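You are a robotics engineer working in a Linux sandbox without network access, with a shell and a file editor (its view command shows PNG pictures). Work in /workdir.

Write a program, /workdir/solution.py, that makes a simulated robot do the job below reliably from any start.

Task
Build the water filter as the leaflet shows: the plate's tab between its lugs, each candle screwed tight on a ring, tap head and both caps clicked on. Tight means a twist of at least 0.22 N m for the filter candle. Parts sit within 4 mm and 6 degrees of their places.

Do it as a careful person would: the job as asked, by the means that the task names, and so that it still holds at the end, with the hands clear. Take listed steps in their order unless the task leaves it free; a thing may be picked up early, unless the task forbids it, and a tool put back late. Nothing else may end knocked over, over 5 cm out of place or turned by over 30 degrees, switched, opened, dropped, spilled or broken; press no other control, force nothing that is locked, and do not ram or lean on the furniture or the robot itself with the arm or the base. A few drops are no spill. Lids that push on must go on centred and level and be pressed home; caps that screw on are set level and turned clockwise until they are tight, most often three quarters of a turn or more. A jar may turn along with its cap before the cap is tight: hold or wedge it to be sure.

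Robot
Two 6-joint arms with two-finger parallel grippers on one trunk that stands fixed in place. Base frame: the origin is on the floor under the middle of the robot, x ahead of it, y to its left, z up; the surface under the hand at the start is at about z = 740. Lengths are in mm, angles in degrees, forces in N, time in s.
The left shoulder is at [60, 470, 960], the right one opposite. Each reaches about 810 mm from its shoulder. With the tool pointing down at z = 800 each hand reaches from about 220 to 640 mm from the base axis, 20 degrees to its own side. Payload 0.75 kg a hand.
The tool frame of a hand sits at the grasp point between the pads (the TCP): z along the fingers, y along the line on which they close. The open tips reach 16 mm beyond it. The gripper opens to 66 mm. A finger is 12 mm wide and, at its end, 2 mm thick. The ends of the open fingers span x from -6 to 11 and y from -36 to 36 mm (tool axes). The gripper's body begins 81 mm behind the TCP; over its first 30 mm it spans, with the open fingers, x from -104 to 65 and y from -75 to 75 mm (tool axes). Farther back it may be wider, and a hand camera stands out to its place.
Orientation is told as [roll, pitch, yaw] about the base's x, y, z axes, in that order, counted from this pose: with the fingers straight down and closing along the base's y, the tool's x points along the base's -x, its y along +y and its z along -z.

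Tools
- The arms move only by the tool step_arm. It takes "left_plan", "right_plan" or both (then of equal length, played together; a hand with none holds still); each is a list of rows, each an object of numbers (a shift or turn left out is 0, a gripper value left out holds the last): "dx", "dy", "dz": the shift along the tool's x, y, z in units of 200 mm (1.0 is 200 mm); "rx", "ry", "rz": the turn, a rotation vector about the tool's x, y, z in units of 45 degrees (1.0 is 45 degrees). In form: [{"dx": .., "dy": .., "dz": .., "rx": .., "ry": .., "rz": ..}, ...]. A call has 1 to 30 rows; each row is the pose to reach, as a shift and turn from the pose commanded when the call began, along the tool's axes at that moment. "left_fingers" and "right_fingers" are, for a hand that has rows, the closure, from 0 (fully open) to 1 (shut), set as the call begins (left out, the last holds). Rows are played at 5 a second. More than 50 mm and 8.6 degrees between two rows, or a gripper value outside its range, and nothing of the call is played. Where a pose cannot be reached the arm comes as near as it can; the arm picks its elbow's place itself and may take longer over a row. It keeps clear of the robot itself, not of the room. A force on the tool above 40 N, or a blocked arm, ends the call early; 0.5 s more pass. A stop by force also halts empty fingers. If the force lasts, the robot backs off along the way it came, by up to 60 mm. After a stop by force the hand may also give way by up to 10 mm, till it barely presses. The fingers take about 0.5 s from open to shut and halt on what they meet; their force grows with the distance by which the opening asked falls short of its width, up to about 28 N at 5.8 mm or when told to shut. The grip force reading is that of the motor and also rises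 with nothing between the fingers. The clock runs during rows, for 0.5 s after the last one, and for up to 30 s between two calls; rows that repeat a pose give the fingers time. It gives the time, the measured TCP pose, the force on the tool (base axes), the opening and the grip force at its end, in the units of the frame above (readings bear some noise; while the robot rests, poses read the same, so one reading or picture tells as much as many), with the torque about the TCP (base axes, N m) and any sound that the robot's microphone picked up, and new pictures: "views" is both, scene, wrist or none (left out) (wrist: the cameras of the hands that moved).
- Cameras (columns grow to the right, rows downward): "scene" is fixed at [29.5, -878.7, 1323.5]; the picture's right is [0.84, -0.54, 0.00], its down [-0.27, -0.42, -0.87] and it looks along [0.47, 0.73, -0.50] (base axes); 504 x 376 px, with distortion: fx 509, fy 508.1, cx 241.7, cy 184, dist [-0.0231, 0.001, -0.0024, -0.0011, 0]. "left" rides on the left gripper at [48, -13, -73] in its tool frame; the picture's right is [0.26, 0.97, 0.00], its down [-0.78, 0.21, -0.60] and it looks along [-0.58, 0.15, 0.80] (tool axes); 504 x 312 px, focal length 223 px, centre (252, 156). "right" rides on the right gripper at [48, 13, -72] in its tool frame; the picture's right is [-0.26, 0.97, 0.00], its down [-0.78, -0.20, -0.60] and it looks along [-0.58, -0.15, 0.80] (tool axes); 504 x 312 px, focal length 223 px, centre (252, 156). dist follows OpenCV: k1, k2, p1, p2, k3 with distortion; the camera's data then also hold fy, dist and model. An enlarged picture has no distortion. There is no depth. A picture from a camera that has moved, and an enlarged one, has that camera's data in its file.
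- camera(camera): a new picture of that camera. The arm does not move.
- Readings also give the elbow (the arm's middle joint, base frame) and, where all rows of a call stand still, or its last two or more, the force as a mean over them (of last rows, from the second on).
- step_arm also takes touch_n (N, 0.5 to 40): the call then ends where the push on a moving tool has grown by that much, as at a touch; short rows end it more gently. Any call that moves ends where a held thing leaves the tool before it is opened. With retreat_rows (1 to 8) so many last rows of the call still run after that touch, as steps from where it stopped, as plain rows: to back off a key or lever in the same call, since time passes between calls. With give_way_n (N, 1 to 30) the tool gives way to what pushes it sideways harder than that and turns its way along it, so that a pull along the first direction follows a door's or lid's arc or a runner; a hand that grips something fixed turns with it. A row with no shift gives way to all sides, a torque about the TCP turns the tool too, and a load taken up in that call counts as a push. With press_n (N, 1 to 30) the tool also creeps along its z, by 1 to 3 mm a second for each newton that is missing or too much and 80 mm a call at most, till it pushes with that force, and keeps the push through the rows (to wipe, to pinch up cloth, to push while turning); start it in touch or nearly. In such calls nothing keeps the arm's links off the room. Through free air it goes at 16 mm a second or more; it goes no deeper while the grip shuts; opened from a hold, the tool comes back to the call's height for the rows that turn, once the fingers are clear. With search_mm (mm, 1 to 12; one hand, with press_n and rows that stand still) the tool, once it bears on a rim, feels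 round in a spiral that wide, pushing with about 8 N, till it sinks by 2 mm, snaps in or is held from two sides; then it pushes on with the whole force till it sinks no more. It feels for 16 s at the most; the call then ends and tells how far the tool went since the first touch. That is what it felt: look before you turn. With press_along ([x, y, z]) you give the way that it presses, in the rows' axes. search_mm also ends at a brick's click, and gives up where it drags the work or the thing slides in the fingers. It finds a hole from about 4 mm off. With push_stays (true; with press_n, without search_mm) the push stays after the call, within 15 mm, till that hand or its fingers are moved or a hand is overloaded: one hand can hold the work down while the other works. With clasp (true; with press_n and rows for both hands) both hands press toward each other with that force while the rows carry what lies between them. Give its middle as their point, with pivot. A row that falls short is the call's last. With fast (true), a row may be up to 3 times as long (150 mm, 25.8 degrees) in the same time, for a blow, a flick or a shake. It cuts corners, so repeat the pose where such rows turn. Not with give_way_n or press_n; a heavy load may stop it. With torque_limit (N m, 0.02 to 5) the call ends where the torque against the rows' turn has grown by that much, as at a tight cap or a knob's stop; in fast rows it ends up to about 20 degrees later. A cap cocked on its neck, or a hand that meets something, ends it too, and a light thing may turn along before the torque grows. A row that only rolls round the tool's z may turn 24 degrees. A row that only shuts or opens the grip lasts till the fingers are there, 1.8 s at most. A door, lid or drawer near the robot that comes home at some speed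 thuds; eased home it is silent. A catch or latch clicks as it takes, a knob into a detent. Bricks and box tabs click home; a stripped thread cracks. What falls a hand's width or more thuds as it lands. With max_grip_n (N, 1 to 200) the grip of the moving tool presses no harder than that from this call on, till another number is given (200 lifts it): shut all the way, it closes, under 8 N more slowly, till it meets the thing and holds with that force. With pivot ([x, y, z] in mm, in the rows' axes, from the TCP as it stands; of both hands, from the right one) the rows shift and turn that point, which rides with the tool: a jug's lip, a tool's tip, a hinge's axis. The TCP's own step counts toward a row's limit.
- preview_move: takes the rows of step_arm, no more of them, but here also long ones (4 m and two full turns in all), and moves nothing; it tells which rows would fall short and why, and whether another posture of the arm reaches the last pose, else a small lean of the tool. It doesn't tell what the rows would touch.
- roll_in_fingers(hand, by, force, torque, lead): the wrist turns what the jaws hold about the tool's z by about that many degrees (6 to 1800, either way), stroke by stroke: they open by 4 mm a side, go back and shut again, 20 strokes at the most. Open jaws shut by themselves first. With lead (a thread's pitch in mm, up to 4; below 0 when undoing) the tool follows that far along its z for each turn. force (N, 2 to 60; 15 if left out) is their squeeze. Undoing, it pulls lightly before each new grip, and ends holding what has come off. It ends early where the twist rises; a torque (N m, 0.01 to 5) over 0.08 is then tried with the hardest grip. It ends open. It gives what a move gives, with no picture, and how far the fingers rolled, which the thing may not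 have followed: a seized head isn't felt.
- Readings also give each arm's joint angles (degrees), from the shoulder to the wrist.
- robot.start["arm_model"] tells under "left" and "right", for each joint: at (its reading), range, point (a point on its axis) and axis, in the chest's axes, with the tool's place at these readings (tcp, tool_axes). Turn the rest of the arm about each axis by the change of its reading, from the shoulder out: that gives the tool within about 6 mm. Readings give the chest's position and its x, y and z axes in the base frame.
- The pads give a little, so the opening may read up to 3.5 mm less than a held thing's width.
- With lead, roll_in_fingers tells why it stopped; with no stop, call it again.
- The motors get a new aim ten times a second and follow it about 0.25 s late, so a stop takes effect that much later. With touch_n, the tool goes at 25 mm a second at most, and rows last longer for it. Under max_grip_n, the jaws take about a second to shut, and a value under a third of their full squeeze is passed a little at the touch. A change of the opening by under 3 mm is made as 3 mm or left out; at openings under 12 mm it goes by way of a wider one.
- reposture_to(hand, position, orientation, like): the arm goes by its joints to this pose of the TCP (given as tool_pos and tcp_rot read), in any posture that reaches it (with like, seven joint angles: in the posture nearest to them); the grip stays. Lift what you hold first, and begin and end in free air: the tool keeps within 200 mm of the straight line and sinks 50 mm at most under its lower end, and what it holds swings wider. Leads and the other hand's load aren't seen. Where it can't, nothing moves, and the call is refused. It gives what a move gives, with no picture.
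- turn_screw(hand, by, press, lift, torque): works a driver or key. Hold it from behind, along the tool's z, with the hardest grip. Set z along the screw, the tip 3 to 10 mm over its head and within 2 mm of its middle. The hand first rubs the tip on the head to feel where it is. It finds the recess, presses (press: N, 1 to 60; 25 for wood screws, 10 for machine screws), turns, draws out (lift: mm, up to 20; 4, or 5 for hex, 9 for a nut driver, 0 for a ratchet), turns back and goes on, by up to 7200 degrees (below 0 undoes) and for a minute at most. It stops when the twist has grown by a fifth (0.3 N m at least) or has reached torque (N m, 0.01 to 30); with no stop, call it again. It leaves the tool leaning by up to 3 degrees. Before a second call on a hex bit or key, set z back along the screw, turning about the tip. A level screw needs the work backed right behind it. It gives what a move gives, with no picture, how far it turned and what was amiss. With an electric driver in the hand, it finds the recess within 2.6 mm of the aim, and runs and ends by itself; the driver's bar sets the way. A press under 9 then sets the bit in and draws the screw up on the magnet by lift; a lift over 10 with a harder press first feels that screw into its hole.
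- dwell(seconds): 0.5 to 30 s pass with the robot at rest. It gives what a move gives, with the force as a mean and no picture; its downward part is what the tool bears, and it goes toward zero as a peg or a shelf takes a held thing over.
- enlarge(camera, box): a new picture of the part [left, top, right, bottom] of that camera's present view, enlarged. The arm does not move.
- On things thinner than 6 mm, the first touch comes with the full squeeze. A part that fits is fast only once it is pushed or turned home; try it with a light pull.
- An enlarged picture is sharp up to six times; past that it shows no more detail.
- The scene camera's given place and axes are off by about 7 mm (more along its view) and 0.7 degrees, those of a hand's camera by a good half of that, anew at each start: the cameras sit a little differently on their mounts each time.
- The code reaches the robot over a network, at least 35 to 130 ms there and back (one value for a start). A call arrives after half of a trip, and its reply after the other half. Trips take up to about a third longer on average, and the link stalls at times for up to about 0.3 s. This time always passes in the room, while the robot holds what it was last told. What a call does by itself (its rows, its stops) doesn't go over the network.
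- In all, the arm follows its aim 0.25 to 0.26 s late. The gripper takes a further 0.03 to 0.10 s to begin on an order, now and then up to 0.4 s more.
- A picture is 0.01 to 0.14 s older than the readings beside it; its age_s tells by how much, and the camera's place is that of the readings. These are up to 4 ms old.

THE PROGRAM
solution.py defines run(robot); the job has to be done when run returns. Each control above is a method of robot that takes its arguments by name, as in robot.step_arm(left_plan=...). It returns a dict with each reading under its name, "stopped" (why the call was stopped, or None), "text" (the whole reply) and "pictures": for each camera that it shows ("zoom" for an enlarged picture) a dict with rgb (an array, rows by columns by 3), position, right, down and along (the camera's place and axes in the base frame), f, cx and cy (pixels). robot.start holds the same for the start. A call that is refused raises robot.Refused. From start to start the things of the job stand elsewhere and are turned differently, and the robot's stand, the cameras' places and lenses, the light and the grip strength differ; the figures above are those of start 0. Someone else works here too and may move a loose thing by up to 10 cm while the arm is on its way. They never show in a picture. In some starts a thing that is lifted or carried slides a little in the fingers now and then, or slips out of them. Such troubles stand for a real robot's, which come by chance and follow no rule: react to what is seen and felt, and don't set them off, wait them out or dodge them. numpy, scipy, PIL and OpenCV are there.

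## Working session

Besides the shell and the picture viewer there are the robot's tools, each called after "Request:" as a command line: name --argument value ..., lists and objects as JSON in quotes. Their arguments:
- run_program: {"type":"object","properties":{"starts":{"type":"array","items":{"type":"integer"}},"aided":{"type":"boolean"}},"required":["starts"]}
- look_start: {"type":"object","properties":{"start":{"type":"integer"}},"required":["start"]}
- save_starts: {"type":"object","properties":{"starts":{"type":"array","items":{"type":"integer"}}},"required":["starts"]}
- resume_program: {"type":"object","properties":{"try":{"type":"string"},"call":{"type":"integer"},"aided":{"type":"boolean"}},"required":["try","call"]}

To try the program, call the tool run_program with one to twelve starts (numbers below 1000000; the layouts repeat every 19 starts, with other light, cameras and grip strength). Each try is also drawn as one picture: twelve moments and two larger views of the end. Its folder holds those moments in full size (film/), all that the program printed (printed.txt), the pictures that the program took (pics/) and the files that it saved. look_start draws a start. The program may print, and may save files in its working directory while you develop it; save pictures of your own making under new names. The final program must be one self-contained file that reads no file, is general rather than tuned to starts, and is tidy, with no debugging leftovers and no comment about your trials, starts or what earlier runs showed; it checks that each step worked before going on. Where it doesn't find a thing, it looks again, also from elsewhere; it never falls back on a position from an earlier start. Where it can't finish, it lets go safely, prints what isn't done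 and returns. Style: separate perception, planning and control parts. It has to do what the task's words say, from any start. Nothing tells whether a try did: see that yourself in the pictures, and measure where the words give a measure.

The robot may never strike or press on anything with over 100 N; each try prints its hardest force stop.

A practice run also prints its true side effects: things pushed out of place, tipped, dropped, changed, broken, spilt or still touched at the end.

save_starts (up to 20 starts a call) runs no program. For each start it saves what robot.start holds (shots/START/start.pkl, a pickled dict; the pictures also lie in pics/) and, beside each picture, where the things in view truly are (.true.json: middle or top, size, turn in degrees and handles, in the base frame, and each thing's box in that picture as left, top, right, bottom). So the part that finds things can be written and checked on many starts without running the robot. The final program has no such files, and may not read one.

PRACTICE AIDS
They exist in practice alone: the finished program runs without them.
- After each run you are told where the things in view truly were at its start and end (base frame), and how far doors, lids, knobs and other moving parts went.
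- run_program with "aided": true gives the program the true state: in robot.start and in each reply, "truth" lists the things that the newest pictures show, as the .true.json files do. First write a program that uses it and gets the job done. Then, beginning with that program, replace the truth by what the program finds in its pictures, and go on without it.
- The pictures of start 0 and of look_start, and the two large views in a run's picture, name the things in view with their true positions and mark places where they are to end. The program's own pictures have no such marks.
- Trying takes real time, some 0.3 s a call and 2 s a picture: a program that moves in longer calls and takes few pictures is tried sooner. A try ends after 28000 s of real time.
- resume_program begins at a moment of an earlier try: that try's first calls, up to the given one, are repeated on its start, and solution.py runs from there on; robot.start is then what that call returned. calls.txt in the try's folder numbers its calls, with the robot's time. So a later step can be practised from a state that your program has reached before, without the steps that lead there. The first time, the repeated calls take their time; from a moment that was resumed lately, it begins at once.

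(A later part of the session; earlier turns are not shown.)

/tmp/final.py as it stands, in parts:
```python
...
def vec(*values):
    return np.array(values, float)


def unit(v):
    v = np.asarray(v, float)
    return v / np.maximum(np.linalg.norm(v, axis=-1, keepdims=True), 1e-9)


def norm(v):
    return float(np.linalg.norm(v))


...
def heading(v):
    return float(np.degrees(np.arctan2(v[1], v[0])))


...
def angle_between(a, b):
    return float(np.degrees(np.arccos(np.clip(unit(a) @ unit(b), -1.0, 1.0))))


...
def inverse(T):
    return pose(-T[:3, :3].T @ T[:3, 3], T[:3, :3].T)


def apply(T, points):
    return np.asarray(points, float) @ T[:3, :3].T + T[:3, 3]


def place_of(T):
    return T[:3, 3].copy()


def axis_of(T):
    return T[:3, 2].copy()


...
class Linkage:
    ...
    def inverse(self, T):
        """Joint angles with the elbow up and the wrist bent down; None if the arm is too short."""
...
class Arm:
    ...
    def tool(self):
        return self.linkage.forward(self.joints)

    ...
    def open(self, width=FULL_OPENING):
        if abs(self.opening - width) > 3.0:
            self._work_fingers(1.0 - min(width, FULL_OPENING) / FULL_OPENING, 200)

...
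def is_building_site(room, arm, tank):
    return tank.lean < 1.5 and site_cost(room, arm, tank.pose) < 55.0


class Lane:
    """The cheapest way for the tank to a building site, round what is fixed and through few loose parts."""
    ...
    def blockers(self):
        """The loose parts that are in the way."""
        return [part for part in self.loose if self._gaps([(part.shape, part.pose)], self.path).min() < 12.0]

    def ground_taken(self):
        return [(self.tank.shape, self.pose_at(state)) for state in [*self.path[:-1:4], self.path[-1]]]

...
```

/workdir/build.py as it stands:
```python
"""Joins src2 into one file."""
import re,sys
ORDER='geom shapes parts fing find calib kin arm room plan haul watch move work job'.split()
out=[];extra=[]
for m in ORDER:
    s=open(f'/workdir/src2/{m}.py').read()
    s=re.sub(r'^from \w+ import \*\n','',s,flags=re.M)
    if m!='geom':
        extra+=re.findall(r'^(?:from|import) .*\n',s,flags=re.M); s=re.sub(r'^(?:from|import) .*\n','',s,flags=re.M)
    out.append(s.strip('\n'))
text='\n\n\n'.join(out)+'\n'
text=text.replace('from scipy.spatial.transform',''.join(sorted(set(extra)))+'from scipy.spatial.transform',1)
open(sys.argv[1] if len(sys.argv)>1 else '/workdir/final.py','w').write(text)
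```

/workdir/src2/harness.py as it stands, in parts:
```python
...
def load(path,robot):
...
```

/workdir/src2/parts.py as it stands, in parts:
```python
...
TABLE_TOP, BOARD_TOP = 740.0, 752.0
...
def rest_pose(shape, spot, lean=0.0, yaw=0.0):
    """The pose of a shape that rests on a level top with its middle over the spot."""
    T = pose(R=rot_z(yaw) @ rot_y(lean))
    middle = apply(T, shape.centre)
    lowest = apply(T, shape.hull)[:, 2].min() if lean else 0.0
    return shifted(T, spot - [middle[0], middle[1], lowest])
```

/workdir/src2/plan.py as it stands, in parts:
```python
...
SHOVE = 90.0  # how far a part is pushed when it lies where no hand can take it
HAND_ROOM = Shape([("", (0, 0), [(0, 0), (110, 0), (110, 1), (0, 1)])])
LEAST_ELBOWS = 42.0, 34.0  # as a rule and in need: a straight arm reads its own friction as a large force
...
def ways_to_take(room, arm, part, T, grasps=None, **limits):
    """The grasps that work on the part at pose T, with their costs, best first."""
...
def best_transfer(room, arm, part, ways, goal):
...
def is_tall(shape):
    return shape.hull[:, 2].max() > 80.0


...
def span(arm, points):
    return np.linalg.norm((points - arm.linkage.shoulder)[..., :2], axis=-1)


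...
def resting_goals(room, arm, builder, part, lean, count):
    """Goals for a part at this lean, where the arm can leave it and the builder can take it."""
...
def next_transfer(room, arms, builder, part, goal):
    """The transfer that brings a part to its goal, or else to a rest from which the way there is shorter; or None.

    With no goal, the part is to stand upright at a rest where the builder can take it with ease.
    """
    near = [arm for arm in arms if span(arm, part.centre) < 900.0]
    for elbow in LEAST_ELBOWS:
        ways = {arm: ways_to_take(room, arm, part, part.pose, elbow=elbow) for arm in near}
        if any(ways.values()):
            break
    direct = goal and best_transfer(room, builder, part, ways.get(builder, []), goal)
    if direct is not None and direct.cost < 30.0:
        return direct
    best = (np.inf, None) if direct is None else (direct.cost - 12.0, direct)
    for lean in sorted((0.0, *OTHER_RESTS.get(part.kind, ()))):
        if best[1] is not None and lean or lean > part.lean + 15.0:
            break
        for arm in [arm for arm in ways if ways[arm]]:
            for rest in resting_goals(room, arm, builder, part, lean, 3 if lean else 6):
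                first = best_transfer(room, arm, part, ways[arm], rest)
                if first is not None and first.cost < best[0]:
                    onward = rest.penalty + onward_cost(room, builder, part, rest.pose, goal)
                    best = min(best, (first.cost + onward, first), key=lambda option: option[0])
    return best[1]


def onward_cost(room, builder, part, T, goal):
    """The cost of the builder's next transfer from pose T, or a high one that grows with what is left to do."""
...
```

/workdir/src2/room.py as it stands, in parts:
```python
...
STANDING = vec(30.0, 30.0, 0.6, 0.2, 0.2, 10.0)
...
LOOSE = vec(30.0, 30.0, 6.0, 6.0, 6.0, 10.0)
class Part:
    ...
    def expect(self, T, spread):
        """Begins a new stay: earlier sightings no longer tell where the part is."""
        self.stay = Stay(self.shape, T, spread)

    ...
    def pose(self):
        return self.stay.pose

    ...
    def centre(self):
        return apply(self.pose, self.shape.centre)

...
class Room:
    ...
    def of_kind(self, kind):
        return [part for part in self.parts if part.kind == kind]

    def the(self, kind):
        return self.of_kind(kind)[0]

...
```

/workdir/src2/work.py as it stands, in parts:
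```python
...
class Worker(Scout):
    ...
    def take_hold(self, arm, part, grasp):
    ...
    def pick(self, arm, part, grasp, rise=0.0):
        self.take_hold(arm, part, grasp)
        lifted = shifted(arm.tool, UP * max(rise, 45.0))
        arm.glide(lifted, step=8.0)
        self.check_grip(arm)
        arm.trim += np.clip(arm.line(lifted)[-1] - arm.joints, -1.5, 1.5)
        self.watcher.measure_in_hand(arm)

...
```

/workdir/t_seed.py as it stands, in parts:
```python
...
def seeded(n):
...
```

```bash
cd /workdir; cat t_clear.py; head -40 t_lane.py; ls shots | tr '\n' ' '; grep -n "def leaflet\|self.leaflet\|def __init__\|    def " src2/room.py | head -60
```

```text
from t_seed import *
ims=[]
for n in map(int,sys.argv[1:]):
    job=seeded(n); room=job.room; tank=room.the('tank'); s=f'{n}'; t=time.time()
    im=np.full((340,720,3),255,np.uint8); P=lambda p:np.c_[(420-p[:,1])/2,(300-p[:,0])/2].astype(np.int32)
    cv2.polylines(im,[P(np.array([[170,420],[170,-420],[-170,-420],[-170,420]]))],True,(0,0,0))
    for sh,T in room.things([tank]): cv2.polylines(im,[P(outline_of(sh,inverse(room.board)@T))],True,(190,190,255))
    for k in range(16):
        if is_building_site(room,job.right,tank): s+=f' OK {span(job.right,apply(tank.pose,[np.zeros(3),SOCKET]))}'; break
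        try:
            lane=Lane(room,job.right,job.arms); room.reserved=lane.ground_taken()
            rolling = [part for part in room.of_kind("candle") if part.lean > 45.0]
            way = sorted({*lane.blockers(), *rolling}, key=lambda part: (part not in rolling, -part.shape.size, span(job.right, part.centre)))
            if way:
                p=way[0]; tr=next_transfer(room,job.arms,job.right,p,None)
                if tr is None: s+=' NOWAY '+p.kind; break
                p.expect(tr.result,STANDING); s+=f' {p.kind[:3]}{"L" if p.lean>45 else ""}:{tr.arm.side[0]}{tr.cost:.0f}'; continue
            arm,g,poses=lane.next_drag(job.arms)
        except Setback as e: s+=f' NONE {e}'; break
        s+=f' | {arm.side[0]} {g.family[2]} n{len(poses)} el{min(posture(arm,T@g.pose)[2] for T in poses+[tank.pose]):.0f}'
        for T in poses[::-1][::4]+[tank.pose]:
            X=inverse(room.board)@T; c=[(200,100,0),(0,150,0),(150,0,150)][k%3]
            cv2.polylines(im,[P(apply(X,circle(89,0,30)))],True,c); cv2.polylines(im,[P(apply(X,[[80,39,0],[164,39,0],[164,-39,0],[80,-39,0]]))],False,c)
            cv2.circle(im,tuple(P(apply(X,[place_of(g.pose)]))[0].tolist()),3,c,-1)
        tank.expect(shifted(poses[-1],UP*(room.ground(place_of(poses[-1]))-poses[-1][2,3])),STANDING)
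    for sh,T in room.things([tank]): cv2.polylines(im,[P(outline_of(sh,inverse(room.board)@T))],True,(0,0,255))
    print(s,'%.0fs'%(time.time()-t),flush=True); cv2.putText(im,str(n),(5,20),0,.6,(0,0,0)); ims.append(im)
ims+=[ims[0]*0]*(-len(ims)%3); cv2.imwrite('/tmp/a.png',np.vstack([np.hstack(ims[k:k+3]) for k in range(0,len(ims),3)]))
from t_seed import *
ims=[]
for n in map(int,sys.argv[1:]):
    job=seeded(n); room=job.room; tank=room.the('tank'); s=f'{n}'
    im=np.full((300,620,3),255,np.uint8); P=lambda p:np.c_[(420-p[:,1])/2,(300-p[:,0])/2].astype(np.int32)
    cv2.polylines(im,[P(np.array([[170,420],[170,-420],[-170,-420],[-170,420]]))],True,(0,0,0))
    for sh,T in room.things([tank]): cv2.polylines(im,[P(outline_of(sh,inverse(room.board)@T))],True,(0,0,255))
    for k in range(6):
        t=time.time()
        try:
            lane=Lane(room,job.right,job.arms); t1=time.time()-t
            if k==0: s+=f' block {[p.kind[:3] for p in lane.blockers()]} gap {lane._gaps(room.things([tank,*lane.loose]),lane.path).min():.0f}'
            for p in lane.blockers(): p.expect(shifted(p.pose,[0,-2000,0]),STANDING)
            arm,g,poses=lane.next_drag(job.arms)
        except Setback as e: s+=f' NONE {e}'; break
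        s+=f' | {arm.side[0]} {g.family[2]} n{len(poses)} el{min(posture(arm,T@g.pose)[2] for T in poses+[tank.pose]):.0f} {t1:.0f}+{time.time()-t-t1:.0f}s'
        for T in poses[::-1][::4]+[tank.pose]:
            X=inverse(room.board)@T; c=[(200,100,0),(0,150,0),(150,0,150)][k%3]
            cv2.polylines(im,[P(apply(X,circle(89,0,30)))],True,c); cv2.polylines(im,[P(apply(X,[[80,39,0],[164,39,0],[164,-39,0],[80,-39,0]]))],False,c)
            cv2.circle(im,tuple(P(apply(X,[place_of(g.pose)]))[0].tolist()),3,c,-1)
        tank.expect(shifted(poses[-1],UP*(room.ground(place_of(poses[-1]))-poses[-1][2,3])),STANDING)
        if is_building_site(room,job.right,tank): s+=f' OK {span(job.right,apply(tank.pose,[np.zeros(3),SOCKET]))}'; break
    print(s,flush=True); cv2.putText(im,str(n),(5,20),0,.6,(0,0,0)); ims.append(im)
ims+=[ims[0]*0]*(-len(ims)%3); cv2.imwrite('/tmp/a.png',np.vstack([np.hstack(ims[k:k+3]) for k in range(0,len(ims),3)]))
0 1 10 11 12 13 14 15 16 17 18 2 3 4 5 6 7 8 9 33:    def __init__(self, kind, T, shape=None):
38:    def expect(self, T, spread):
42:    def renew(self, T=None):
48:    def swap_ends(self):
52:    def rests_like(self, T, spread):
57:    def pose(self):
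61:    def centre(self):
65:    def lean(self):
74:    def __init__(self):
78:    def of_kind(self, kind):
81:    def the(self, kind):
84:    def stack(self):
87:    def datum(self):
91:    def open_seat(self):
95:    def deck(self, points):
101:    def support(self, point):
107:    def move_stack(self, before, after, without=()):
113:    def fog(self):
120:    def seat_pose(self, seat):
123:    def on_board(self, points):
127:    def ground(self, points, margin=0.0):
134:    def to_edge(self, points):
139:    def ground_lines(self):
147:    def things(self, without=()):
151:    def strays(self):
156:    def leaflet(self):
159:    def obstacles(self, without=()):
160:        behind = [] if self.board is None else [self.leaflet, (WALL, self.board)]
244:    def clear(a, b):
253:    def ways_out(q):
272:    def height(path):
```

Request:
save_starts --starts '[159]'

```text
shots/159: start.pkl, pics/000_scene.true.json, pics/000_right.true.json, pics/000_left.true.json
```

```bash
cd /workdir && cat t_seed.py; cat src2/room.py | sed -n 1,165p; python3 - <<'E'
import json
for n in (263,315,368,927,956,982,1018,1031,1058,1178):
    print(n, open(f'/workdir/runs/075_start159/pics/{n:03d}_right.json').read())
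E
```

```text
import sys; sys.path[:0]=['/workdir/src2','/workdir']
from job import *
from dev import *
import glob
class Fake:
    Refused=Exception
    def __init__(s,n): s.start=pickle.load(open(f'/workdir/shots/{n}/start.pkl','rb'))
def truth(n):
    out=[]
    for f in sorted(glob.glob(f'/workdir/shots/{n}/pics/*.true.json')):
        d=json.load(open(f)); d=d if isinstance(d,list) else d.get('things',d.get('truth'))
        for t in d:
            if t['name'] in NAMES and not any(o['name']==t['name'] and o['centre']==t['centre'] for o in out): out.append(t)
    return out
def seeded(n):
    job=Job(Fake(n)); room=job.room
    for t in truth(n):
        k=NAMES[t['name']]
        if k=='board': room.board=true_pose(t); continue
        p=[p for p in room.of_kind(k) if p.lost][0]; p.lost=False
        T=true_pose(t)
        if t['tilt']>40: T=rest_pose(p.shape,vec(*t['centre'][:2],t['foot_top_z'][0]),OTHER_RESTS[k][0],t['yaw'])
        p.expect(T,STANDING)
    room.holders=[(HOLDERS[p.kind][0],p.stay) for p in room.parts if p.kind in HOLDERS and not p.lost]
    return job
if __name__=='__main__':
  for n in map(int,sys.argv[1:]):
    job=seeded(n); room=job.room; tank=room.the('tank'); s=f'{n} lost {[p.kind for p in room.parts if p.lost]} span {span(job.right,tank.centre):.0f}'
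    for _ in range(3):
        t=time.time()
        try: arm,_,g,dr,legs,goal=next_haul(room,job.right,job.left,tank)
        except Setback as e: s+=f' NONE {time.time()-t:.0f}s'; break
        s+=f' | {arm.side} {g.family} drag {norm(place_of(dr)-place_of(tank.pose)):.0f} to {room.on_board(place_of(goal))[:2]} {time.time()-t:.0f}s'
        tank.expect(goal,STANDING)
        if is_building_site(room,job.right,tank): s+=' OK'; break
    print(s,flush=True)
from parts import *
from arm import *

# =============================================================================
# Planning: what is in the way
# =============================================================================

# Balls (x, y, z, radius) that cover a finger, y counted from its pad, and the rest of the hand, in the tool frame.
FINGER_BALLS = np.array([(x, y, z, r) for xs, y, z, r in [
    ((1, 6.5), 1, 14.2, 2.3), ((0, 7), 2.3, 8, 3.2), ((-3, 3, 9), 3.5, 1, 4), ((-5, 2, 9), 6, -8, 6),
    ((-7, 1, 9), 9, -19, 8), ((-8, 9), 12, -32, 11), ((-10, 4, 17), 14, -48, 13), ((-8, 12), 14, -68, 14)] for x in xs])
HAND_BALLS = np.array([(x, y, -98, 19) for x in (-15, 15) for y in (-60, -30, 0, 30, 60)] + [
    (0, 0, -125, 38), (0, 0, -160, 36), (0, 0, -200, 38), (48, -12, -78, 18), (48, 12, -78, 18), (35, 0, -95, 18),
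    (-80, 0, -120, 32), (-50, 0, -135, 24)], float)
FOREARM_RADIUS = 38.0
CRUISE = 900.0  # hand and load travel above this height, which clears the loose parts even if they have been moved

# Furniture: the robot's own stand in the base frame, the leaflet and the wall behind the board in the board's frame.
ROBOT_STAND = Shape(boxes=[("", (-200, -600, 0), (205, 600, 825))])
LEAFLET_STAND, LEAFLET_POSE = Shape(boxes=[("", (0, -60, 0), (150, 600, 330))]), pose([185.0, 0.0, -12.0], rot_y(22.0))
WALL = Shape(boxes=[("", (310, -1000, -12), (500, 1000, 800))])


# How far a part may be from the pose expected of it: shifts (mm) and turns (degrees) along the base axes.
STANDING = vec(30.0, 30.0, 0.6, 0.2, 0.2, 10.0)
SEATED = vec(30.0, 30.0, 1.0, 0.4, 0.4, 10.0)
LOOSE = vec(30.0, 30.0, 6.0, 6.0, 6.0, 10.0)


class Part:
    """A part as far as it is known. It is lost till it has been found, and has a seat once it is fitted."""

    def __init__(self, kind, T, shape=None):
        self.kind, self.shape = kind, shape or SHAPES[kind]
        self.seat, self.lost = None, True
        self.expect(T, LOOSE)

    def expect(self, T, spread):
        """Begins a new stay: earlier sightings no longer tell where the part is."""
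        self.stay = Stay(self.shape, T, spread)

    def renew(self, T=None):
        """Begins a new stay that rests as the last one did, after the part may have slid."""
        T = self.pose if T is None else T
        self.expect(slid(self.stay.expected, T), self.stay.spread)
        self.stay.pose = T

    def swap_ends(self):
        """Takes the other end for the top, for a part that is the same from both."""
        self.expect(self.pose @ pose(2.0 * self.shape.centre, rot_y(180.0)), LOOSE)

    def rests_like(self, T, spread):
        """Takes the height and the lean that are expected in this stay from pose T."""
        self.stay.expected, self.stay.spread = slid(T, self.pose), spread

    @property
    def pose(self):
        return self.stay.pose

    @property
    def centre(self):
        return apply(self.pose, self.shape.centre)

    @property
    def lean(self):
        return angle_between(axis_of(self.pose), UP)


class Room:
    """What is known to stand on the table."""

    reserved = ()  # shapes and poses that nothing may be set down on

    def __init__(self):
        self.board, self.holders = None, []
        self.parts = [Part(kind, pose(UP * BOARD_TOP)) for kind in INVENTORY]

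    def of_kind(self, kind):
        return [part for part in self.parts if part.kind == kind]

    def the(self, kind):
        return self.of_kind(kind)[0]

    def stack(self):
        return [part for part in self.parts if part.kind == "tank" or part.seat is not None]

    def datum(self):
        """The part of the filter that shows best from above."""
        return [part for part in self.stack() if part.kind in ("tank", "plate", "lid")][-1]

    def open_seat(self):
        """The seat that is to be filled next."""
        return next(seat for seat in LEAFLET if all(part.seat is not seat for part in self.parts))

    def deck(self, points):
        """The height of the filter's top under each point; beyond its rim, the rim's."""
        datum = self.datum()
        beyond = np.linalg.norm((points - place_of(datum.pose))[..., :2], axis=-1) > 83.0
        return datum.pose[2, 3] + DECKS[datum.kind] + 8.5 * beyond

    def support(self, point):
        """The height of what a thing would come to rest on if it dropped from a point."""
        datum = self.datum()
        over_filter = datum.kind in DECKS and norm((point - place_of(datum.pose))[:2]) < 83.0
        return float(self.deck(point) if over_filter else self.ground(point))

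    def move_stack(self, before, after, without=()):
        """Moves the filter's parts along with one of them, which has slid from one pose to another."""
        for part in self.stack():
            if part not in without:
                part.renew(slid(before, after) @ inverse(before) @ part.pose)

    def fog(self):
        """The height up to which the parts that are lost may stand anywhere."""
        standing = [(part.pose[2, 3] if part.seat else BOARD_TOP) + part.shape.hull[:, 2].max()
                    for part in self.parts if part.lost]
        lying = [BOARD_TOP + np.ptp(shape.hull[:, 0]) for shape, _ in self.strays() if shape is SHAPES["barrel"]]
        return max(standing + lying, default=TABLE_TOP)

    def seat_pose(self, seat):
        return self.the(seat.carrier).pose @ pose(seat.place)

    def on_board(self, points):
        """The points in the board's frame."""
        return apply(inverse(self.board), points)

    def ground(self, points, margin=0.0):
        """The height of the board or the table under each point."""
        if self.board is None:
            return np.full(np.shape(points)[:-1], BOARD_TOP)
        over = (np.abs(self.on_board(points)[..., :2]) < BOARD_HALF + np.asarray(margin)[..., None]).all(-1)
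        return np.where(over, BOARD_TOP, TABLE_TOP)

    def to_edge(self, points):
        """How far the points are from the tables' near edges."""
        x, y, _ = self.on_board(points).T
        return np.minimum(x - NEXT_FRONT, np.hypot(np.maximum(x - TABLE_FRONT, 0.0), np.maximum(TABLE_SEAM - y, 0.0)))

    def ground_lines(self):
        """The ends of the straight edges that the board and the tables show."""
        corners = [vec(x, y, 0.0) * [*BOARD_HALF, 1.0] for x, y in ((-1, -1), (1, -1), (1, 1), (-1, 1))]
        lines = [(a + UP * z, b + UP * z) for a, b in zip(corners, corners[1:] + corners[:1])
                 for z in (0.0, TABLE_TOP - BOARD_TOP)]
        corner = vec(TABLE_FRONT, TABLE_SEAM, TABLE_TOP - BOARD_TOP)
        return apply(self.board, lines + [(corner, corner + [0.0, 1300.0, 0.0]), (corner, corner + [500.0, 0.0, 0.0])])

    def things(self, without=()):
        return ([(part.shape, part.pose) for part in self.parts if part not in without and not part.lost]
                + [(shape, pose([*stay.pose[:2, 3], BOARD_TOP])) for shape, stay in self.holders])

    def strays(self):
        """The lost parts at the places where they were last known to be."""
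        return [(part.shape, part.pose) for part in self.parts if part.lost and part.centre[:2].any()]

    @property
    def leaflet(self):
        return LEAFLET_STAND, self.board @ LEAFLET_POSE

    def obstacles(self, without=()):
        behind = [] if self.board is None else [self.leaflet, (WALL, self.board)]
        tall_strays = [(shape, T) for shape, T in self.strays() if shape.size > 50.0]
        return self.things(without) + tall_strays + [(ROBOT_STAND, pose())] + behind


def outline_of(shape, T, spacing=12.0):
263 {"position": [464.9, -677.6, 967.7], "right": [0.6986, 0.7088, 0.0976], "down": [0.4414, -0.5344, 0.7208], "along": [0.563, -0.4605, -0.6862], "f": 223.1, "cx": 252.0, "cy": 156.0, "age_s": 0.043}
315 {"position": [466.8, -677.4, 968.3], "right": [0.6955, 0.7122, 0.0949], "down": [0.4434, -0.5294, 0.7233], "along": [0.5654, -0.461, -0.684], "f": 223.1, "cx": 252.0, "cy": 156.0, "age_s": 0.035}
368 {"position": [469.1, -679.5, 968.3], "right": [0.7013, 0.7066, 0.094], "down": [0.4383, -0.5314, 0.725], "along": [0.5622, -0.4672, -0.6824], "f": 223.1, "cx": 252.0, "cy": 156.0, "age_s": 0.043}
927 {"position": [466.2, -677.3, 968.3], "right": [0.699, 0.7082, 0.0987], "down": [0.4394, -0.5342, 0.7222], "along": [0.5642, -0.4614, -0.6846], "f": 223.1, "cx": 252.0, "cy": 156.0, "age_s": 0.016}
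956 {"position": [465.9, -675.4, 970.1], "right": [0.6985, 0.7095, 0.0935], "down": [0.4406, -0.5294, 0.7249], "along": [0.5637, -0.4652, -0.6824], "f": 223.1, "cx": 252.0, "cy": 156.0, "age_s": 0.031}
982 {"position": [465.0, -679.5, 965.3], "right": [0.7029, 0.7048, 0.0964], "down": [0.434, -0.5324, 0.7267], "along": [0.5635, -0.4689, -0.6801], "f": 223.1, "cx": 252.0, "cy": 156.0, "age_s": 0.025}
1018 {"position": [492.8, -629.2, 1047.5], "right": [0.6178, 0.7804, 0.0974], "down": [0.4922, -0.4802, 0.726], "along": [0.6133, -0.4006, -0.6807], "f": 223.1, "cx": 252.0, "cy": 156.0, "age_s": 0.025}
1031 {"position": [459.9, -659.2, 968.5], "right": [0.6772, 0.7297, 0.0945], "down": [0.4579, -0.5185, 0.7221], "along": [0.576, -0.4458, -0.6853], "f": 223.1, "cx": 252.0, "cy": 156.0, "age_s": 0.015}
1058 {"position": [465.0, -668.6, 969.0], "right": [0.6901, 0.7175, 0.0953], "down": [0.4474, -0.5264, 0.7231], "along": [0.5689, -0.4563, -0.6842], "f": 223.1, "cx": 252.0, "cy": 156.0, "age_s": 0.021}
1178 {"position": [225.8, -472.2, 1236.3], "right": [0.4734, 0.8756, 0.0957], "down": [0.5712, -0.388, 0.7234], "along": [0.6705, -0.2878, -0.6838], "f": 223.1, "cx": 252.0, "cy": 156.0, "age_s": 0.022}
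```

```bash
cd /workdir && cat > t_loop.py <<'E'
from t_seed import *
def clear(n,verbose=False):
    job=seeded(n); room=job.room; tank=room.the('tank'); s=f'{n} lost={[p.kind for p in room.parts if p.lost]}'; t=time.time()
    for k in range(12):
        if is_building_site(room,job.right,tank): s+=' OK'; break
        try:
            lane=Lane(room,job.right,job.arms); room.reserved=lane.ground_taken()
            rolling = [part for part in room.parts if is_tall(part.shape) and part.lean > 45.0]
            way = sorted({*lane.blockers(), *rolling}, key=lambda part: (part not in rolling, -part.shape.size, span(job.right, part.centre)))
            if way:
                for p in way:
                    tr=next_transfer(room,job.arms,job.right,p,None)
                    if tr is not None: break
                    s+=' noway:'+p.kind
                if tr is None: break
                was=p.lean
                p.expect(tr.tool@inverse(tr.grasp.pose),STANDING); s+=f' {p.kind[:3]}{"L" if was>45 else ""}>{"L" if p.lean>45 else ""}:{tr.arm.side[0]}{tr.cost:.0f}@{p.centre[0]:.0f},{p.centre[1]:.0f}'; continue
            s+=' clear'; break
        except Setback as e: s+=f' NONE {e}'; break
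    print(s,'%.0fs'%(time.time()-t),flush=True)
    return job
if __name__=='__main__':
    for n in map(int,sys.argv[1:]): clear(n)
E
nproc; timeout 200 python3 t_loop.py 159
```

```text
2
159 lost=[] noway:candle bar>:r11@395,-833 noway:candle can>:r4@435,-251 canL>L:r33@541,-718 canL>:r16@511,-719 clear 19s
```

```bash
cd /workdir && cat > t_loop2.py <<'E'
from t_seed import *
job=seeded(159); room=job.room; R=job.right
bar=room.the('barrel'); cs=room.of_kind('candle'); c=[p for p in cs if p.lean>45][0]
up=sorted([p for p in cs if p is not c],key=lambda p:-p.centre[0])
up[0].expect(pose([435,-251,BOARD_TOP]),STANDING)
def ray(n,u,v,z):
    d=json.load(open(f'/workdir/runs/075_start159/pics/{n}_right.json')); r=np.array(d['along'])+(u-252)/223.1*np.array(d['right'])+(v-156)/223.1*np.array(d['down'])
    return np.array(d['position'])+r*(z-d['position'][2])/r[2]
foot,top=ray(315,246,40,TABLE_TOP+24),ray(315,266,130,TABLE_TOP+24); print(foot,top)
for b in ([395,-833],[405,-800],[420,-830],[390,-790]):
    bar.expect(pose([*b,TABLE_TOP]),STANDING)
    mid=(foot+top)/2
    T=min((rest_pose(c.shape,vec(*mid[:2],TABLE_TOP),90.0,y) for y in range(0,360,5)),key=lambda T:angle_between(axis_of(T),unit(top-foot)))
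    c.expect(T,LOOSE)
    lane=Lane(room,R,job.arms); room.reserved=lane.ground_taken()
    t=time.time(); tr=next_transfer(room,job.arms,R,c,None); X=tr.tool@inverse(tr.grasp.pose)
    print(b,'->',place_of(X).round(),axis_of(X).round(2),round(tr.cost),tr.grasp.family,'%.1fs'%(time.time()-t))
    ways=ways_to_take(room,R,c,c.pose); print('  fam',{g.family for _,g in ways})
    print('  ',[(tuple(place_of(g.pose)[:2].round().astype(int).tolist()),(lambda t:t and round(t.cost))(best_transfer(room,R,c,ways,g))) for g in resting_goals(room,R,R,c,0.0,20)],flush=True)
E
timeout 200 python3 t_loop2.py
```

```text
[ 527.6 -716.8  764. ] [ 616.2 -772.4  764. ]
[395, -833] -> [ 541. -769.  765.] [ 0.  1. -0.] 15 ('body', 62.0, 110) 2.0s
  fam {('body', 62.0, -135), ('body', 62.0, -110), ('body', 62.0, 110), ('body', 62.0, 135)}
   [((331, -715), None), ((511, -719), None), ((471, -720), None), ((431, -722), None), ((541, -698), None), ((371, -714), None), ((490, -690), None), ((542, -738), None), ((519, -669), None), ((437, -321), None), ((571, -717), None), ((492, -750), None), ((570, -677), None), ((553, -778), None), ((433, -191), None), ((549, -648), None), ((600, -696), None), ((513, -779), None), ((583, -757), None), ((534, -808), None)]
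[405, -800] -> [ 496. -672.  765.] [ 0.9 -0.5 -0. ] 15 ('body', 62.0, 110) 2.1s
  fam {('body', 62.0, -110), ('body', 62.0, 110)}
   [((531, -698), None), ((330, -695), None), ((490, -690), None), ((437, -321), None), ((552, -728), None), ((570, -697), None), ((519, -659), None), ((512, -729), None), ((339, -955), None), ((559, -657), None), ((433, -191), None), ((563, -767), None), ((338, -915), None), ((592, -726), None), ((600, -676), None), ((523, -769), None), ((379, -954), None), ((544, -798), None), ((378, -914), None), ((409, -933), None)]
[420, -830] -> [ 551. -759.  765.] [ 0.  1. -0.] 27 ('body', 62.0, 110) 1.5s
  fam {('body', 62.0, -135), ('body', 62.0, 135), ('body', 62.0, -110), ('body', 62.0, 110)}
   [((331, -715), None), ((531, -698), None), ((491, -710), None), ((371, -714), None), ((451, -711), None), ((332, -755), None), ((509, -669), None), ((552, -728), None), ((437, -321), None), ((570, -697), None), ((549, -668), None), ((512, -739), None), ((433, -191), None), ((573, -757), None), ((592, -726), None), ((600, -676), None), ((340, -975), None), ((533, -768), None), ((339, -935), None), ((579, -647), None)]
[390, -790] -> [ 525. -752.  765.] [ 0.5  0.9 -0. ] 12 ('body', 62.0, 110) 2.0s
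  fam {('body', 62.0, -110), ('body', 62.0, 110)}
   [((531, -698), None), ((491, -700), None), ((509, -669), None), ((552, -728), None), ((437, -321), None), ((570, -697), None), ((512, -729), None), ((549, -668), None), ((553, -768), None), ((339, -945), None), ((433, -191), None), ((338, -905), None), ((592, -726), None), ((600, -676), None), ((513, -769), None), ((379, -954), None), ((534, -798), None), ((579, -647), None), ((378, -914), None)]
```

```bash
cd /workdir && cp -r src2 src2_2300 && python3 - <<'E'
p='src2/plan.py'
s=open(p).read()
old="""        for arm in [arm for arm in ways if ways[arm]]:
            for rest in resting_goals(room, arm, builder, part, lean, 3 if lean else 6):
                first = best_transfer(room, arm, part, ways[arm], rest)
                if first is not None and first.cost < best[0]:
                    onward = rest.penalty + onward_cost(room, builder, part, rest.pose, goal)
                    best = min(best, (first.cost + onward, first), key=lambda option: option[0])
    return best[1]
"""
new="""        best = better_rest(room, builder, part, ways, goal, lean, 3 if lean else 6, best)
        if lean and is_tall(part.shape) and DEAD_END < best[0] < np.inf:
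            best = better_rest(room, builder, part, ways, goal, lean, 15, best)
    return best[1]


def better_rest(room, builder, part, ways, goal, lean, count, best):
    \"\"\"The best cost and transfer, of the pair given and of those to a rest at this lean on one of so many spots.\"\"\"
    for arm in [arm for arm in ways if ways[arm]]:
        for rest in resting_goals(room, arm, builder, part, lean, count):
            in_vain = lean and is_tall(part.shape) and lies_alike(part, rest.pose)
            first = None if in_vain else best_transfer(room, arm, part, ways[arm], rest)
            if first is not None and first.cost < best[0]:
                onward = rest.penalty + onward_cost(room, builder, part, rest.pose, goal)
                best = min(best, (first.cost + onward, first), key=lambda option: option[0])
    return best


def lies_alike(part, T):
    \"\"\"Whether pose T is about where the part lies now.\"\"\"
    return norm(apply(T, part.shape.centre) - part.centre) < 40.0 and angle_between(axis_of(T), axis_of(part.pose)) < 20.0
"""
assert old in s
s=s.replace(old,new)
old="""HAND_ROOM = Shape"""
s=s.replace(old,"""DEAD_END = 300.0  # a rest that costs more is one from which a lying part cannot be stood up
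HAND_ROOM = Shape""",1)
s=s.replace("""    return norm(apply(T, part.shape.centre) - part.centre) < 40.0 and angle_between(axis_of(T), axis_of(part.pose)) < 20.0
""","""    shift = norm(apply(T, part.shape.centre) - part.centre)
    return shift < 40.0 and angle_between(axis_of(T), axis_of(part.pose)) < 20.0
""")
open(p,'w').write(s)
E
cat > t_loop3.py <<'E'
import sys
SRC=sys.argv[1]
exec(open('t_seed.py').read().split("if __name__")[0].replace("/workdir/src2","/workdir/"+SRC))
job=seeded(159); room=job.room; R=job.right
bar=room.the('barrel'); cs=room.of_kind('candle'); c=[p for p in cs if p.lean>45][0]
up=sorted([p for p in cs if p is not c],key=lambda p:-p.centre[0])
up[0].expect(pose([435,-251,BOARD_TOP]),STANDING)
for b in ([405,-800],[390,-790],[400,-810],[410,-785],[395,-833],[420,-800]):
    bar.expect(pose([*b,TABLE_TOP]),STANDING)
    T=min((rest_pose(c.shape,vec(565,-742,TABLE_TOP),90.0,y) for y in range(0,360,5)),key=lambda T:angle_between(axis_of(T),unit(vec(88.6,-55.6,0))))
    c.expect(T,LOOSE); lane=Lane(room,R,job.arms); room.reserved=lane.ground_taken(); s=f'{SRC} {b}'; t=time.time()
    for k in range(4):
        tr=next_transfer(room,job.arms,R,c,None)
        if tr is None: s+=' none'; break
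        c.expect(tr.tool@inverse(tr.grasp.pose),LOOSE); s+=f' | {"L" if c.lean>45 else "UP"} {c.centre[0]:.0f},{c.centre[1]:.0f} h{heading(axis_of(c.pose)):.0f} c{tr.cost:.0f}'
        if c.lean<45: break
    print(s,'%.0fs'%(time.time()-t),flush=True)
E
(timeout 170 python3 t_loop3.py src2_2300 > l_old.txt 2>&1 &) ; timeout 170 python3 t_loop3.py src2 > l_new.txt 2>&1; cat l_old.txt l_new.txt
```

```text
src2_2300 [405, -800] | L 541,-698 h-30 c15 | L 541,-698 h90 c7 | UP 519,-659 h-106 c16 8s
src2_2300 [390, -790] | L 551,-708 h60 c15 | UP 509,-669 h-97 c20 4s
src2_2300 [400, -810] | L 541,-708 h90 c30 | UP 509,-669 h148 c16 5s
src2_2300 [410, -785] | L 540,-688 h60 c44 | UP 519,-649 h83 c20 5s
src2_2300 [395, -833] | L 541,-718 h90 c15 | UP 511,-719 h-106 c16 5s
src2 [405, -800] | L 541,-698 h-30 c15 | L 541,-698 h90 c7 | UP 519,-659 h-106 c16 8s
src2 [390, -790] | L 551,-708 h60 c15 | UP 509,-669 h-97 c20 4s
src2 [400, -810] | L 541,-708 h90 c30 | UP 509,-669 h148 c16 3s
src2 [410, -785] | L 540,-688 h60 c44 | UP 519,-649 h83 c20 4s
src2 [395, -833] | L 541,-718 h90 c15 | UP 511,-719 h-106 c16 4s
src2 [420, -800] | L 530,-688 h-30 c28 | L 530,-688 h90 c9 | UP 509,-659 h148 c16 9s
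```

```bash
cd /workdir && python3 - <<'E'
import json
for n in (221,224,238,247,249,263,273,275,290,299,301,315,327,329,997,999,1005,1043,1045):
    d=json.load(open(f'/workdir/runs/075_start159/pics/{n:03d}_right.json')); print(n,d['position'],d['along'],d['right'])
E
cat > t_loop4.py <<'E'
from t_seed import *
job=seeded(159); room=job.room; R=job.right
bar=room.the('barrel'); cs=room.of_kind('candle'); c=[p for p in cs if p.lean>45][0]
up=sorted([p for p in cs if p is not c],key=lambda p:-p.centre[0])
up[0].expect(pose([435,-251,BOARD_TOP]),STANDING)
bar.expect(pose([405,-800,TABLE_TOP]),STANDING)
T=min((rest_pose(c.shape,vec(565,-742,TABLE_TOP),90.0,y) for y in range(0,360,5)),key=lambda T:angle_between(axis_of(T),unit(vec(88.6,-55.6,0))))
c.expect(T,LOOSE); lane=Lane(room,R,job.arms); room.reserved=lane.ground_taken()
ways=ways_to_take(room,R,c,c.pose); ups=list(resting_goals(room,R,R,c,0.0,6))
for rest in resting_goals(room,R,R,c,90.0,3):
    f=best_transfer(room,R,c,ways,rest)
    w=ways_to_take(room,R,c,rest.pose)
    if f: print(apply(rest.pose,c.shape.centre)[:2].round(),round(heading(axis_of(rest.pose))),'first',round(f.cost),'onward',round(onward_cost(room,R,c,rest.pose,None)),{g.family[1:] for _,g in w if g.tilt<56},'stand',[(lambda t:t and round(t.cost))(best_transfer(room,R,c,w,u)) for u in ups])
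E
timeout 100 python3 t_loop4.py
```

```text
221 [649.2, -352.5, 863.7] [0.6909, 0.5426, -0.4778] [-0.6694, 0.7298, -0.1392]
224 [520.4, -702.7, 851.1] [0.5883, -0.6374, -0.4976] [0.6805, 0.7227, -0.1212]
238 [466.2, -676.7, 966.8] [0.5669, -0.4563, -0.6859] [0.6943, 0.7128, 0.0996]
247 [525.6, -696.3, 851.5] [0.5779, -0.6361, -0.5113] [0.6863, 0.7178, -0.1172]
249 [521.9, -704.4, 851.8] [0.5706, -0.6468, -0.506] [0.692, 0.7104, -0.128]
263 [464.9, -677.6, 967.7] [0.563, -0.4605, -0.6862] [0.6986, 0.7088, 0.0976]
273 [523.3, -702.3, 851.6] [0.5666, -0.6443, -0.5136] [0.6952, 0.7085, -0.1219]
275 [521.4, -703.1, 849.7] [0.5833, -0.6411, -0.4987] [0.6876, 0.7166, -0.1171]
290 [467.5, -678.4, 967.9] [0.5638, -0.4648, -0.6827] [0.698, 0.7101, 0.0931]
299 [522.0, -708.6, 852.4] [0.5748, -0.6399, -0.5101] [0.6888, 0.7149, -0.1207]
301 [522.2, -704.0, 850.4] [0.5746, -0.6415, -0.5083] [0.6908, 0.7131, -0.1191]
315 [466.8, -677.4, 968.3] [0.5654, -0.461, -0.684] [0.6955, 0.7122, 0.0949]
327 [523.1, -700.2, 850.7] [0.5844, -0.6317, -0.5092] [0.6848, 0.7207, -0.1081]
329 [521.6, -704.0, 850.9] [0.5747, -0.6444, -0.5044] [0.6968, 0.7086, -0.1114]
997 [540.5, -722.0, 876.2] [0.3455, -0.449, -0.8241] [0.8038, 0.5948, 0.013]
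999 [532.4, -776.6, 873.9] [0.218, 0.5686, -0.7932] [-0.9616, 0.2642, -0.0749]
1005 [522.7, -718.8, 870.3] [0.5733, -0.183, -0.7987] [0.3041, 0.9526, -0.0]
1043 [523.6, -722.0, 874.7] [0.5897, -0.1456, -0.7944] [0.3035, 0.9515, 0.0508]
1045 [546.0, -778.1, 874.3] [0.1902, 0.595, -0.7809] [-0.966, 0.2552, -0.0409]
[ 541. -698.] 0 first 16 onward 337 set() stand [None, None, None, None, None, None]
[ 541. -698.] 180 first 28 onward 356 set() stand [None, None, None, None, None, None]
[ 541. -698.] -150 first 19 onward 353 set() stand [None, None, None, None, None, None]
[ 541. -698.] -120 first 14 onward 348 set() stand [None, None, None, None, None, None]
[ 541. -698.] -90 first 12 onward 342 set() stand [None, None, None, None, None, None]
[ 541. -698.] -60 first 16 onward 338 set() stand [None, None, None, None, None, None]
[ 541. -698.] -30 first 15 onward 336 set() stand [None, None, None, None, None, None]
[ 602. -736.] 0 first 14 onward 352 set() stand [None, None, None, None, None, None]
[ 602. -736.] 30 first 16 onward 355 set() stand [None, None, None, None, None, None]
[ 602. -736.] 60 first 25 onward 361 set() stand [None, None, None, None, None, None]
[ 602. -736.] -120 first 20 onward 362 set() stand [None, None, None, None, None, None]
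[ 602. -736.] -90 first 17 onward 357 set() stand [None, None, None, None, None, None]
[ 602. -736.] -60 first 15 onward 352 set() stand [None, None, None, None, None, None]
[ 602. -736.] -30 first 13 onward 350 set() stand [None, None, None, None, None, None]
[ 379. -954.] 30 first 21 onward 356 set() stand [None, None, None, None, None, None]
[ 379. -954.] 60 first 26 onward 361 set() stand [None, None, None, None, None, None]
[ 379. -954.] -60 first 26 onward 346 set() stand [None, None, None, None, None, None]
[ 379. -954.] -30 first 24 onward 347 set() stand [None, None, None, None, None, None]
```

```bash
cd /workdir && python3 - <<'E'
def sub(p,old,new):
    p='src2/'+p; s=open(p).read(); assert s.count(old)==1,(p,old); open(p,'w').write(s.replace(old,new))
sub('plan.py','''def lies_alike(part, T):
    """Whether pose T is about where the part lies now."""
    shift = norm(apply(T, part.shape.centre) - part.centre)
    return shift < 40.0 and angle_between(axis_of(T), axis_of(part.pose)) < 20.0
''','''def has_lain_at(part, T):
    """Whether the part lies at about pose T, or has been taken from there before."""
    return any(norm(apply(T, part.shape.centre) - apply(other, part.shape.centre)) < 40.0
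               and angle_between(axis_of(T), axis_of(other)) < 20.0 for other in [part.pose, *part.taken_from])
''')
sub('plan.py','lies_alike(part, rest.pose)','has_lain_at(part, rest.pose)')
sub('room.py','''        self.seat, self.lost = None, True
''','''        self.seat, self.lost, self.taken_from = None, True, []
''')
sub('work.py','''        self.take_hold(arm, part, grasp)
        lifted =''','''        self.take_hold(arm, part, grasp)
        part.taken_from.append(arm.tool @ arm.in_hand)
        lifted =''')
E
grep -n "def take" -A8 src2/arm.py
cat > t_loop3.py <<'E'
import sys
SRC=sys.argv[1]
exec(open('t_seed.py').read().split("if __name__")[0].replace("/workdir/src2","/workdir/"+SRC))
job=seeded(159); room=job.room; R=job.right
bar=room.the('barrel'); cs=room.of_kind('candle'); c=[p for p in cs if p.lean>45][0]
up=sorted([p for p in cs if p is not c],key=lambda p:-p.centre[0])
up[0].expect(pose([435,-251,BOARD_TOP]),STANDING)
lane=Lane(room,R,job.arms); room.reserved=lane.ground_taken()
for b in ([405,-790],[415,-795],[410,-810],[425,-790],[430,-805],[400,-780],[420,-775],[440,-800]):
    bar.expect(pose([*b,TABLE_TOP]),STANDING)
    T=min((rest_pose(c.shape,vec(565,-742,TABLE_TOP),90.0,y) for y in range(0,360,5)),key=lambda T:angle_between(axis_of(T),unit(vec(88.6,-55.6,0))))
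    c.expect(T,LOOSE); c.taken_from=[]; s=f'{SRC} {b}'; t=time.time()
    for k in range(5):
        tr=next_transfer(room,job.arms,R,c,None)
        if tr is None: s+=' none'; break
        c.taken_from.append(c.pose)
        c.expect(tr.tool@inverse(tr.grasp.pose),LOOSE); s+=f' | {"L" if c.lean>45 else "UP"} {c.centre[0]:.0f},{c.centre[1]:.0f} h{heading(axis_of(c.pose)):.0f} c{tr.cost:.0f}'
        if c.lean<45: break
    print(s,'%.0fs'%(time.time()-t),flush=True)
E
(timeout 150 python3 t_loop3.py src2_2300 > l_old.txt 2>&1 &) ; timeout 150 python3 t_loop3.py src2 > l_new.txt 2>&1; sleep 2; cat l_old.txt l_new.txt
```

```text
177:    def take(self, part, grasp):
178-        self.held, self.grasp, self.in_hand = part, grasp, inverse(self.tool) @ part.pose
179-        self.bare_trim = self.trim.copy()
180-        self.sounds.clear()
181-
182-    def release(self):
183-        """Takes all push off the held part and opens the fingers."""
184-        self.held, self.trim = None, self.bare_trim
185-        if self.aim_known:
src2_2300 [405, -790] | L 541,-698 h-30 c16 | L 530,-688 h90 c11 | UP 509,-659 h148 c16 7s
src2_2300 [415, -795] | L 530,-688 h-60 c24 | L 530,-688 h90 c13 | UP 509,-659 h148 c16 10s
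src2_2300 [410, -810] | L 592,-736 h60 c28 | UP 509,-669 h148 c25 5s
src2_2300 [425, -790] | L 550,-688 h90 c27 | UP 509,-649 h-106 c16 5s
src2_2300 [430, -805] | L 540,-688 h90 c31 | UP 509,-659 h-106 c16 5s
src2_2300 [400, -780] | L 530,-688 h60 c33 | UP 509,-659 h32 c19 4s
src2_2300 [420, -775] | L 550,-688 h60 c21 | UP 338,-915 h16 c20 7s
src2_2300 [440, -800] | L 550,-688 h120 c48 | UP 331,-715 h-112 c17 6s
src2 [405, -790] | L 541,-698 h-30 c16 | L 530,-688 h90 c11 | UP 509,-659 h148 c16 12s
src2 [415, -795] | L 530,-688 h-60 c24 | L 530,-688 h90 c13 | UP 509,-659 h148 c16 11s
src2 [410, -810] | L 592,-736 h60 c28 | UP 509,-669 h148 c25 5s
src2 [425, -790] | L 550,-688 h90 c27 | UP 509,-649 h-106 c16 5s
src2 [430, -805] | L 540,-688 h90 c31 | UP 509,-659 h-106 c16 5s
src2 [400, -780] | L 530,-688 h60 c33 | UP 509,-659 h32 c19 4s
src2 [420, -775] | L 550,-688 h60 c21 | UP 338,-915 h16 c20 4s
src2 [440, -800] | L 550,-688 h120 c48 | UP 331,-715 h-112 c17 4s
```

```bash
cd /workdir && sed -i 's/part.taken_from.append(arm.tool @ arm.in_hand)/part.taken_from.append(part.pose)/' src2/work.py && python3 build.py solution.py; python3 lint.py solution.py; awk 'length>120' solution.py; cp solution.py built_0006.py; diff built_2300.py built_0006.py; python3 -c "import solution"
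```

```text
unused def run
unused arg edges _eye
unused arg edges _spacing
stored only set()
dups []
1276c1276
<         self.seat, self.lost = None, True
---
>         self.seat, self.lost, self.taken_from = None, True, []
1569a1570
> DEAD_END = 300.0  # a rest that costs more is one from which a lying part cannot be stood up
1829,1834c1830,1832
<         for arm in [arm for arm in ways if ways[arm]]:
<             for rest in resting_goals(room, arm, builder, part, lean, 3 if lean else 6):
<                 first = best_transfer(room, arm, part, ways[arm], rest)
<                 if first is not None and first.cost < best[0]:
<                     onward = rest.penalty + onward_cost(room, builder, part, rest.pose, goal)
<                     best = min(best, (first.cost + onward, first), key=lambda option: option[0])
---
>         best = better_rest(room, builder, part, ways, goal, lean, 3 if lean else 6, best)
>         if lean and is_tall(part.shape) and DEAD_END < best[0] < np.inf:
>             best = better_rest(room, builder, part, ways, goal, lean, 15, best)
1837a1836,1853
> def better_rest(room, builder, part, ways, goal, lean, count, best):
>     """The best cost and transfer, of the pair given and of those to a rest at this lean on one of so many spots."""
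>     for arm in [arm for arm in ways if ways[arm]]:
>         for rest in resting_goals(room, arm, builder, part, lean, count):
>             in_vain = lean and is_tall(part.shape) and has_lain_at(part, rest.pose)
>             first = None if in_vain else best_transfer(room, arm, part, ways[arm], rest)
>             if first is not None and first.cost < best[0]:
>                 onward = rest.penalty + onward_cost(room, builder, part, rest.pose, goal)
>                 best = min(best, (first.cost + onward, first), key=lambda option: option[0])
>     return best
> 
> 
> def has_lain_at(part, T):
>     """Whether the part lies at about pose T, or has been taken from there before."""
>     return any(norm(apply(T, part.shape.centre) - apply(other, part.shape.centre)) < 40.0
>                and angle_between(axis_of(T), axis_of(other)) < 20.0 for other in [part.pose, *part.taken_from])
> 
> 
2523a2540
>         part.taken_from.append(part.pose)
```

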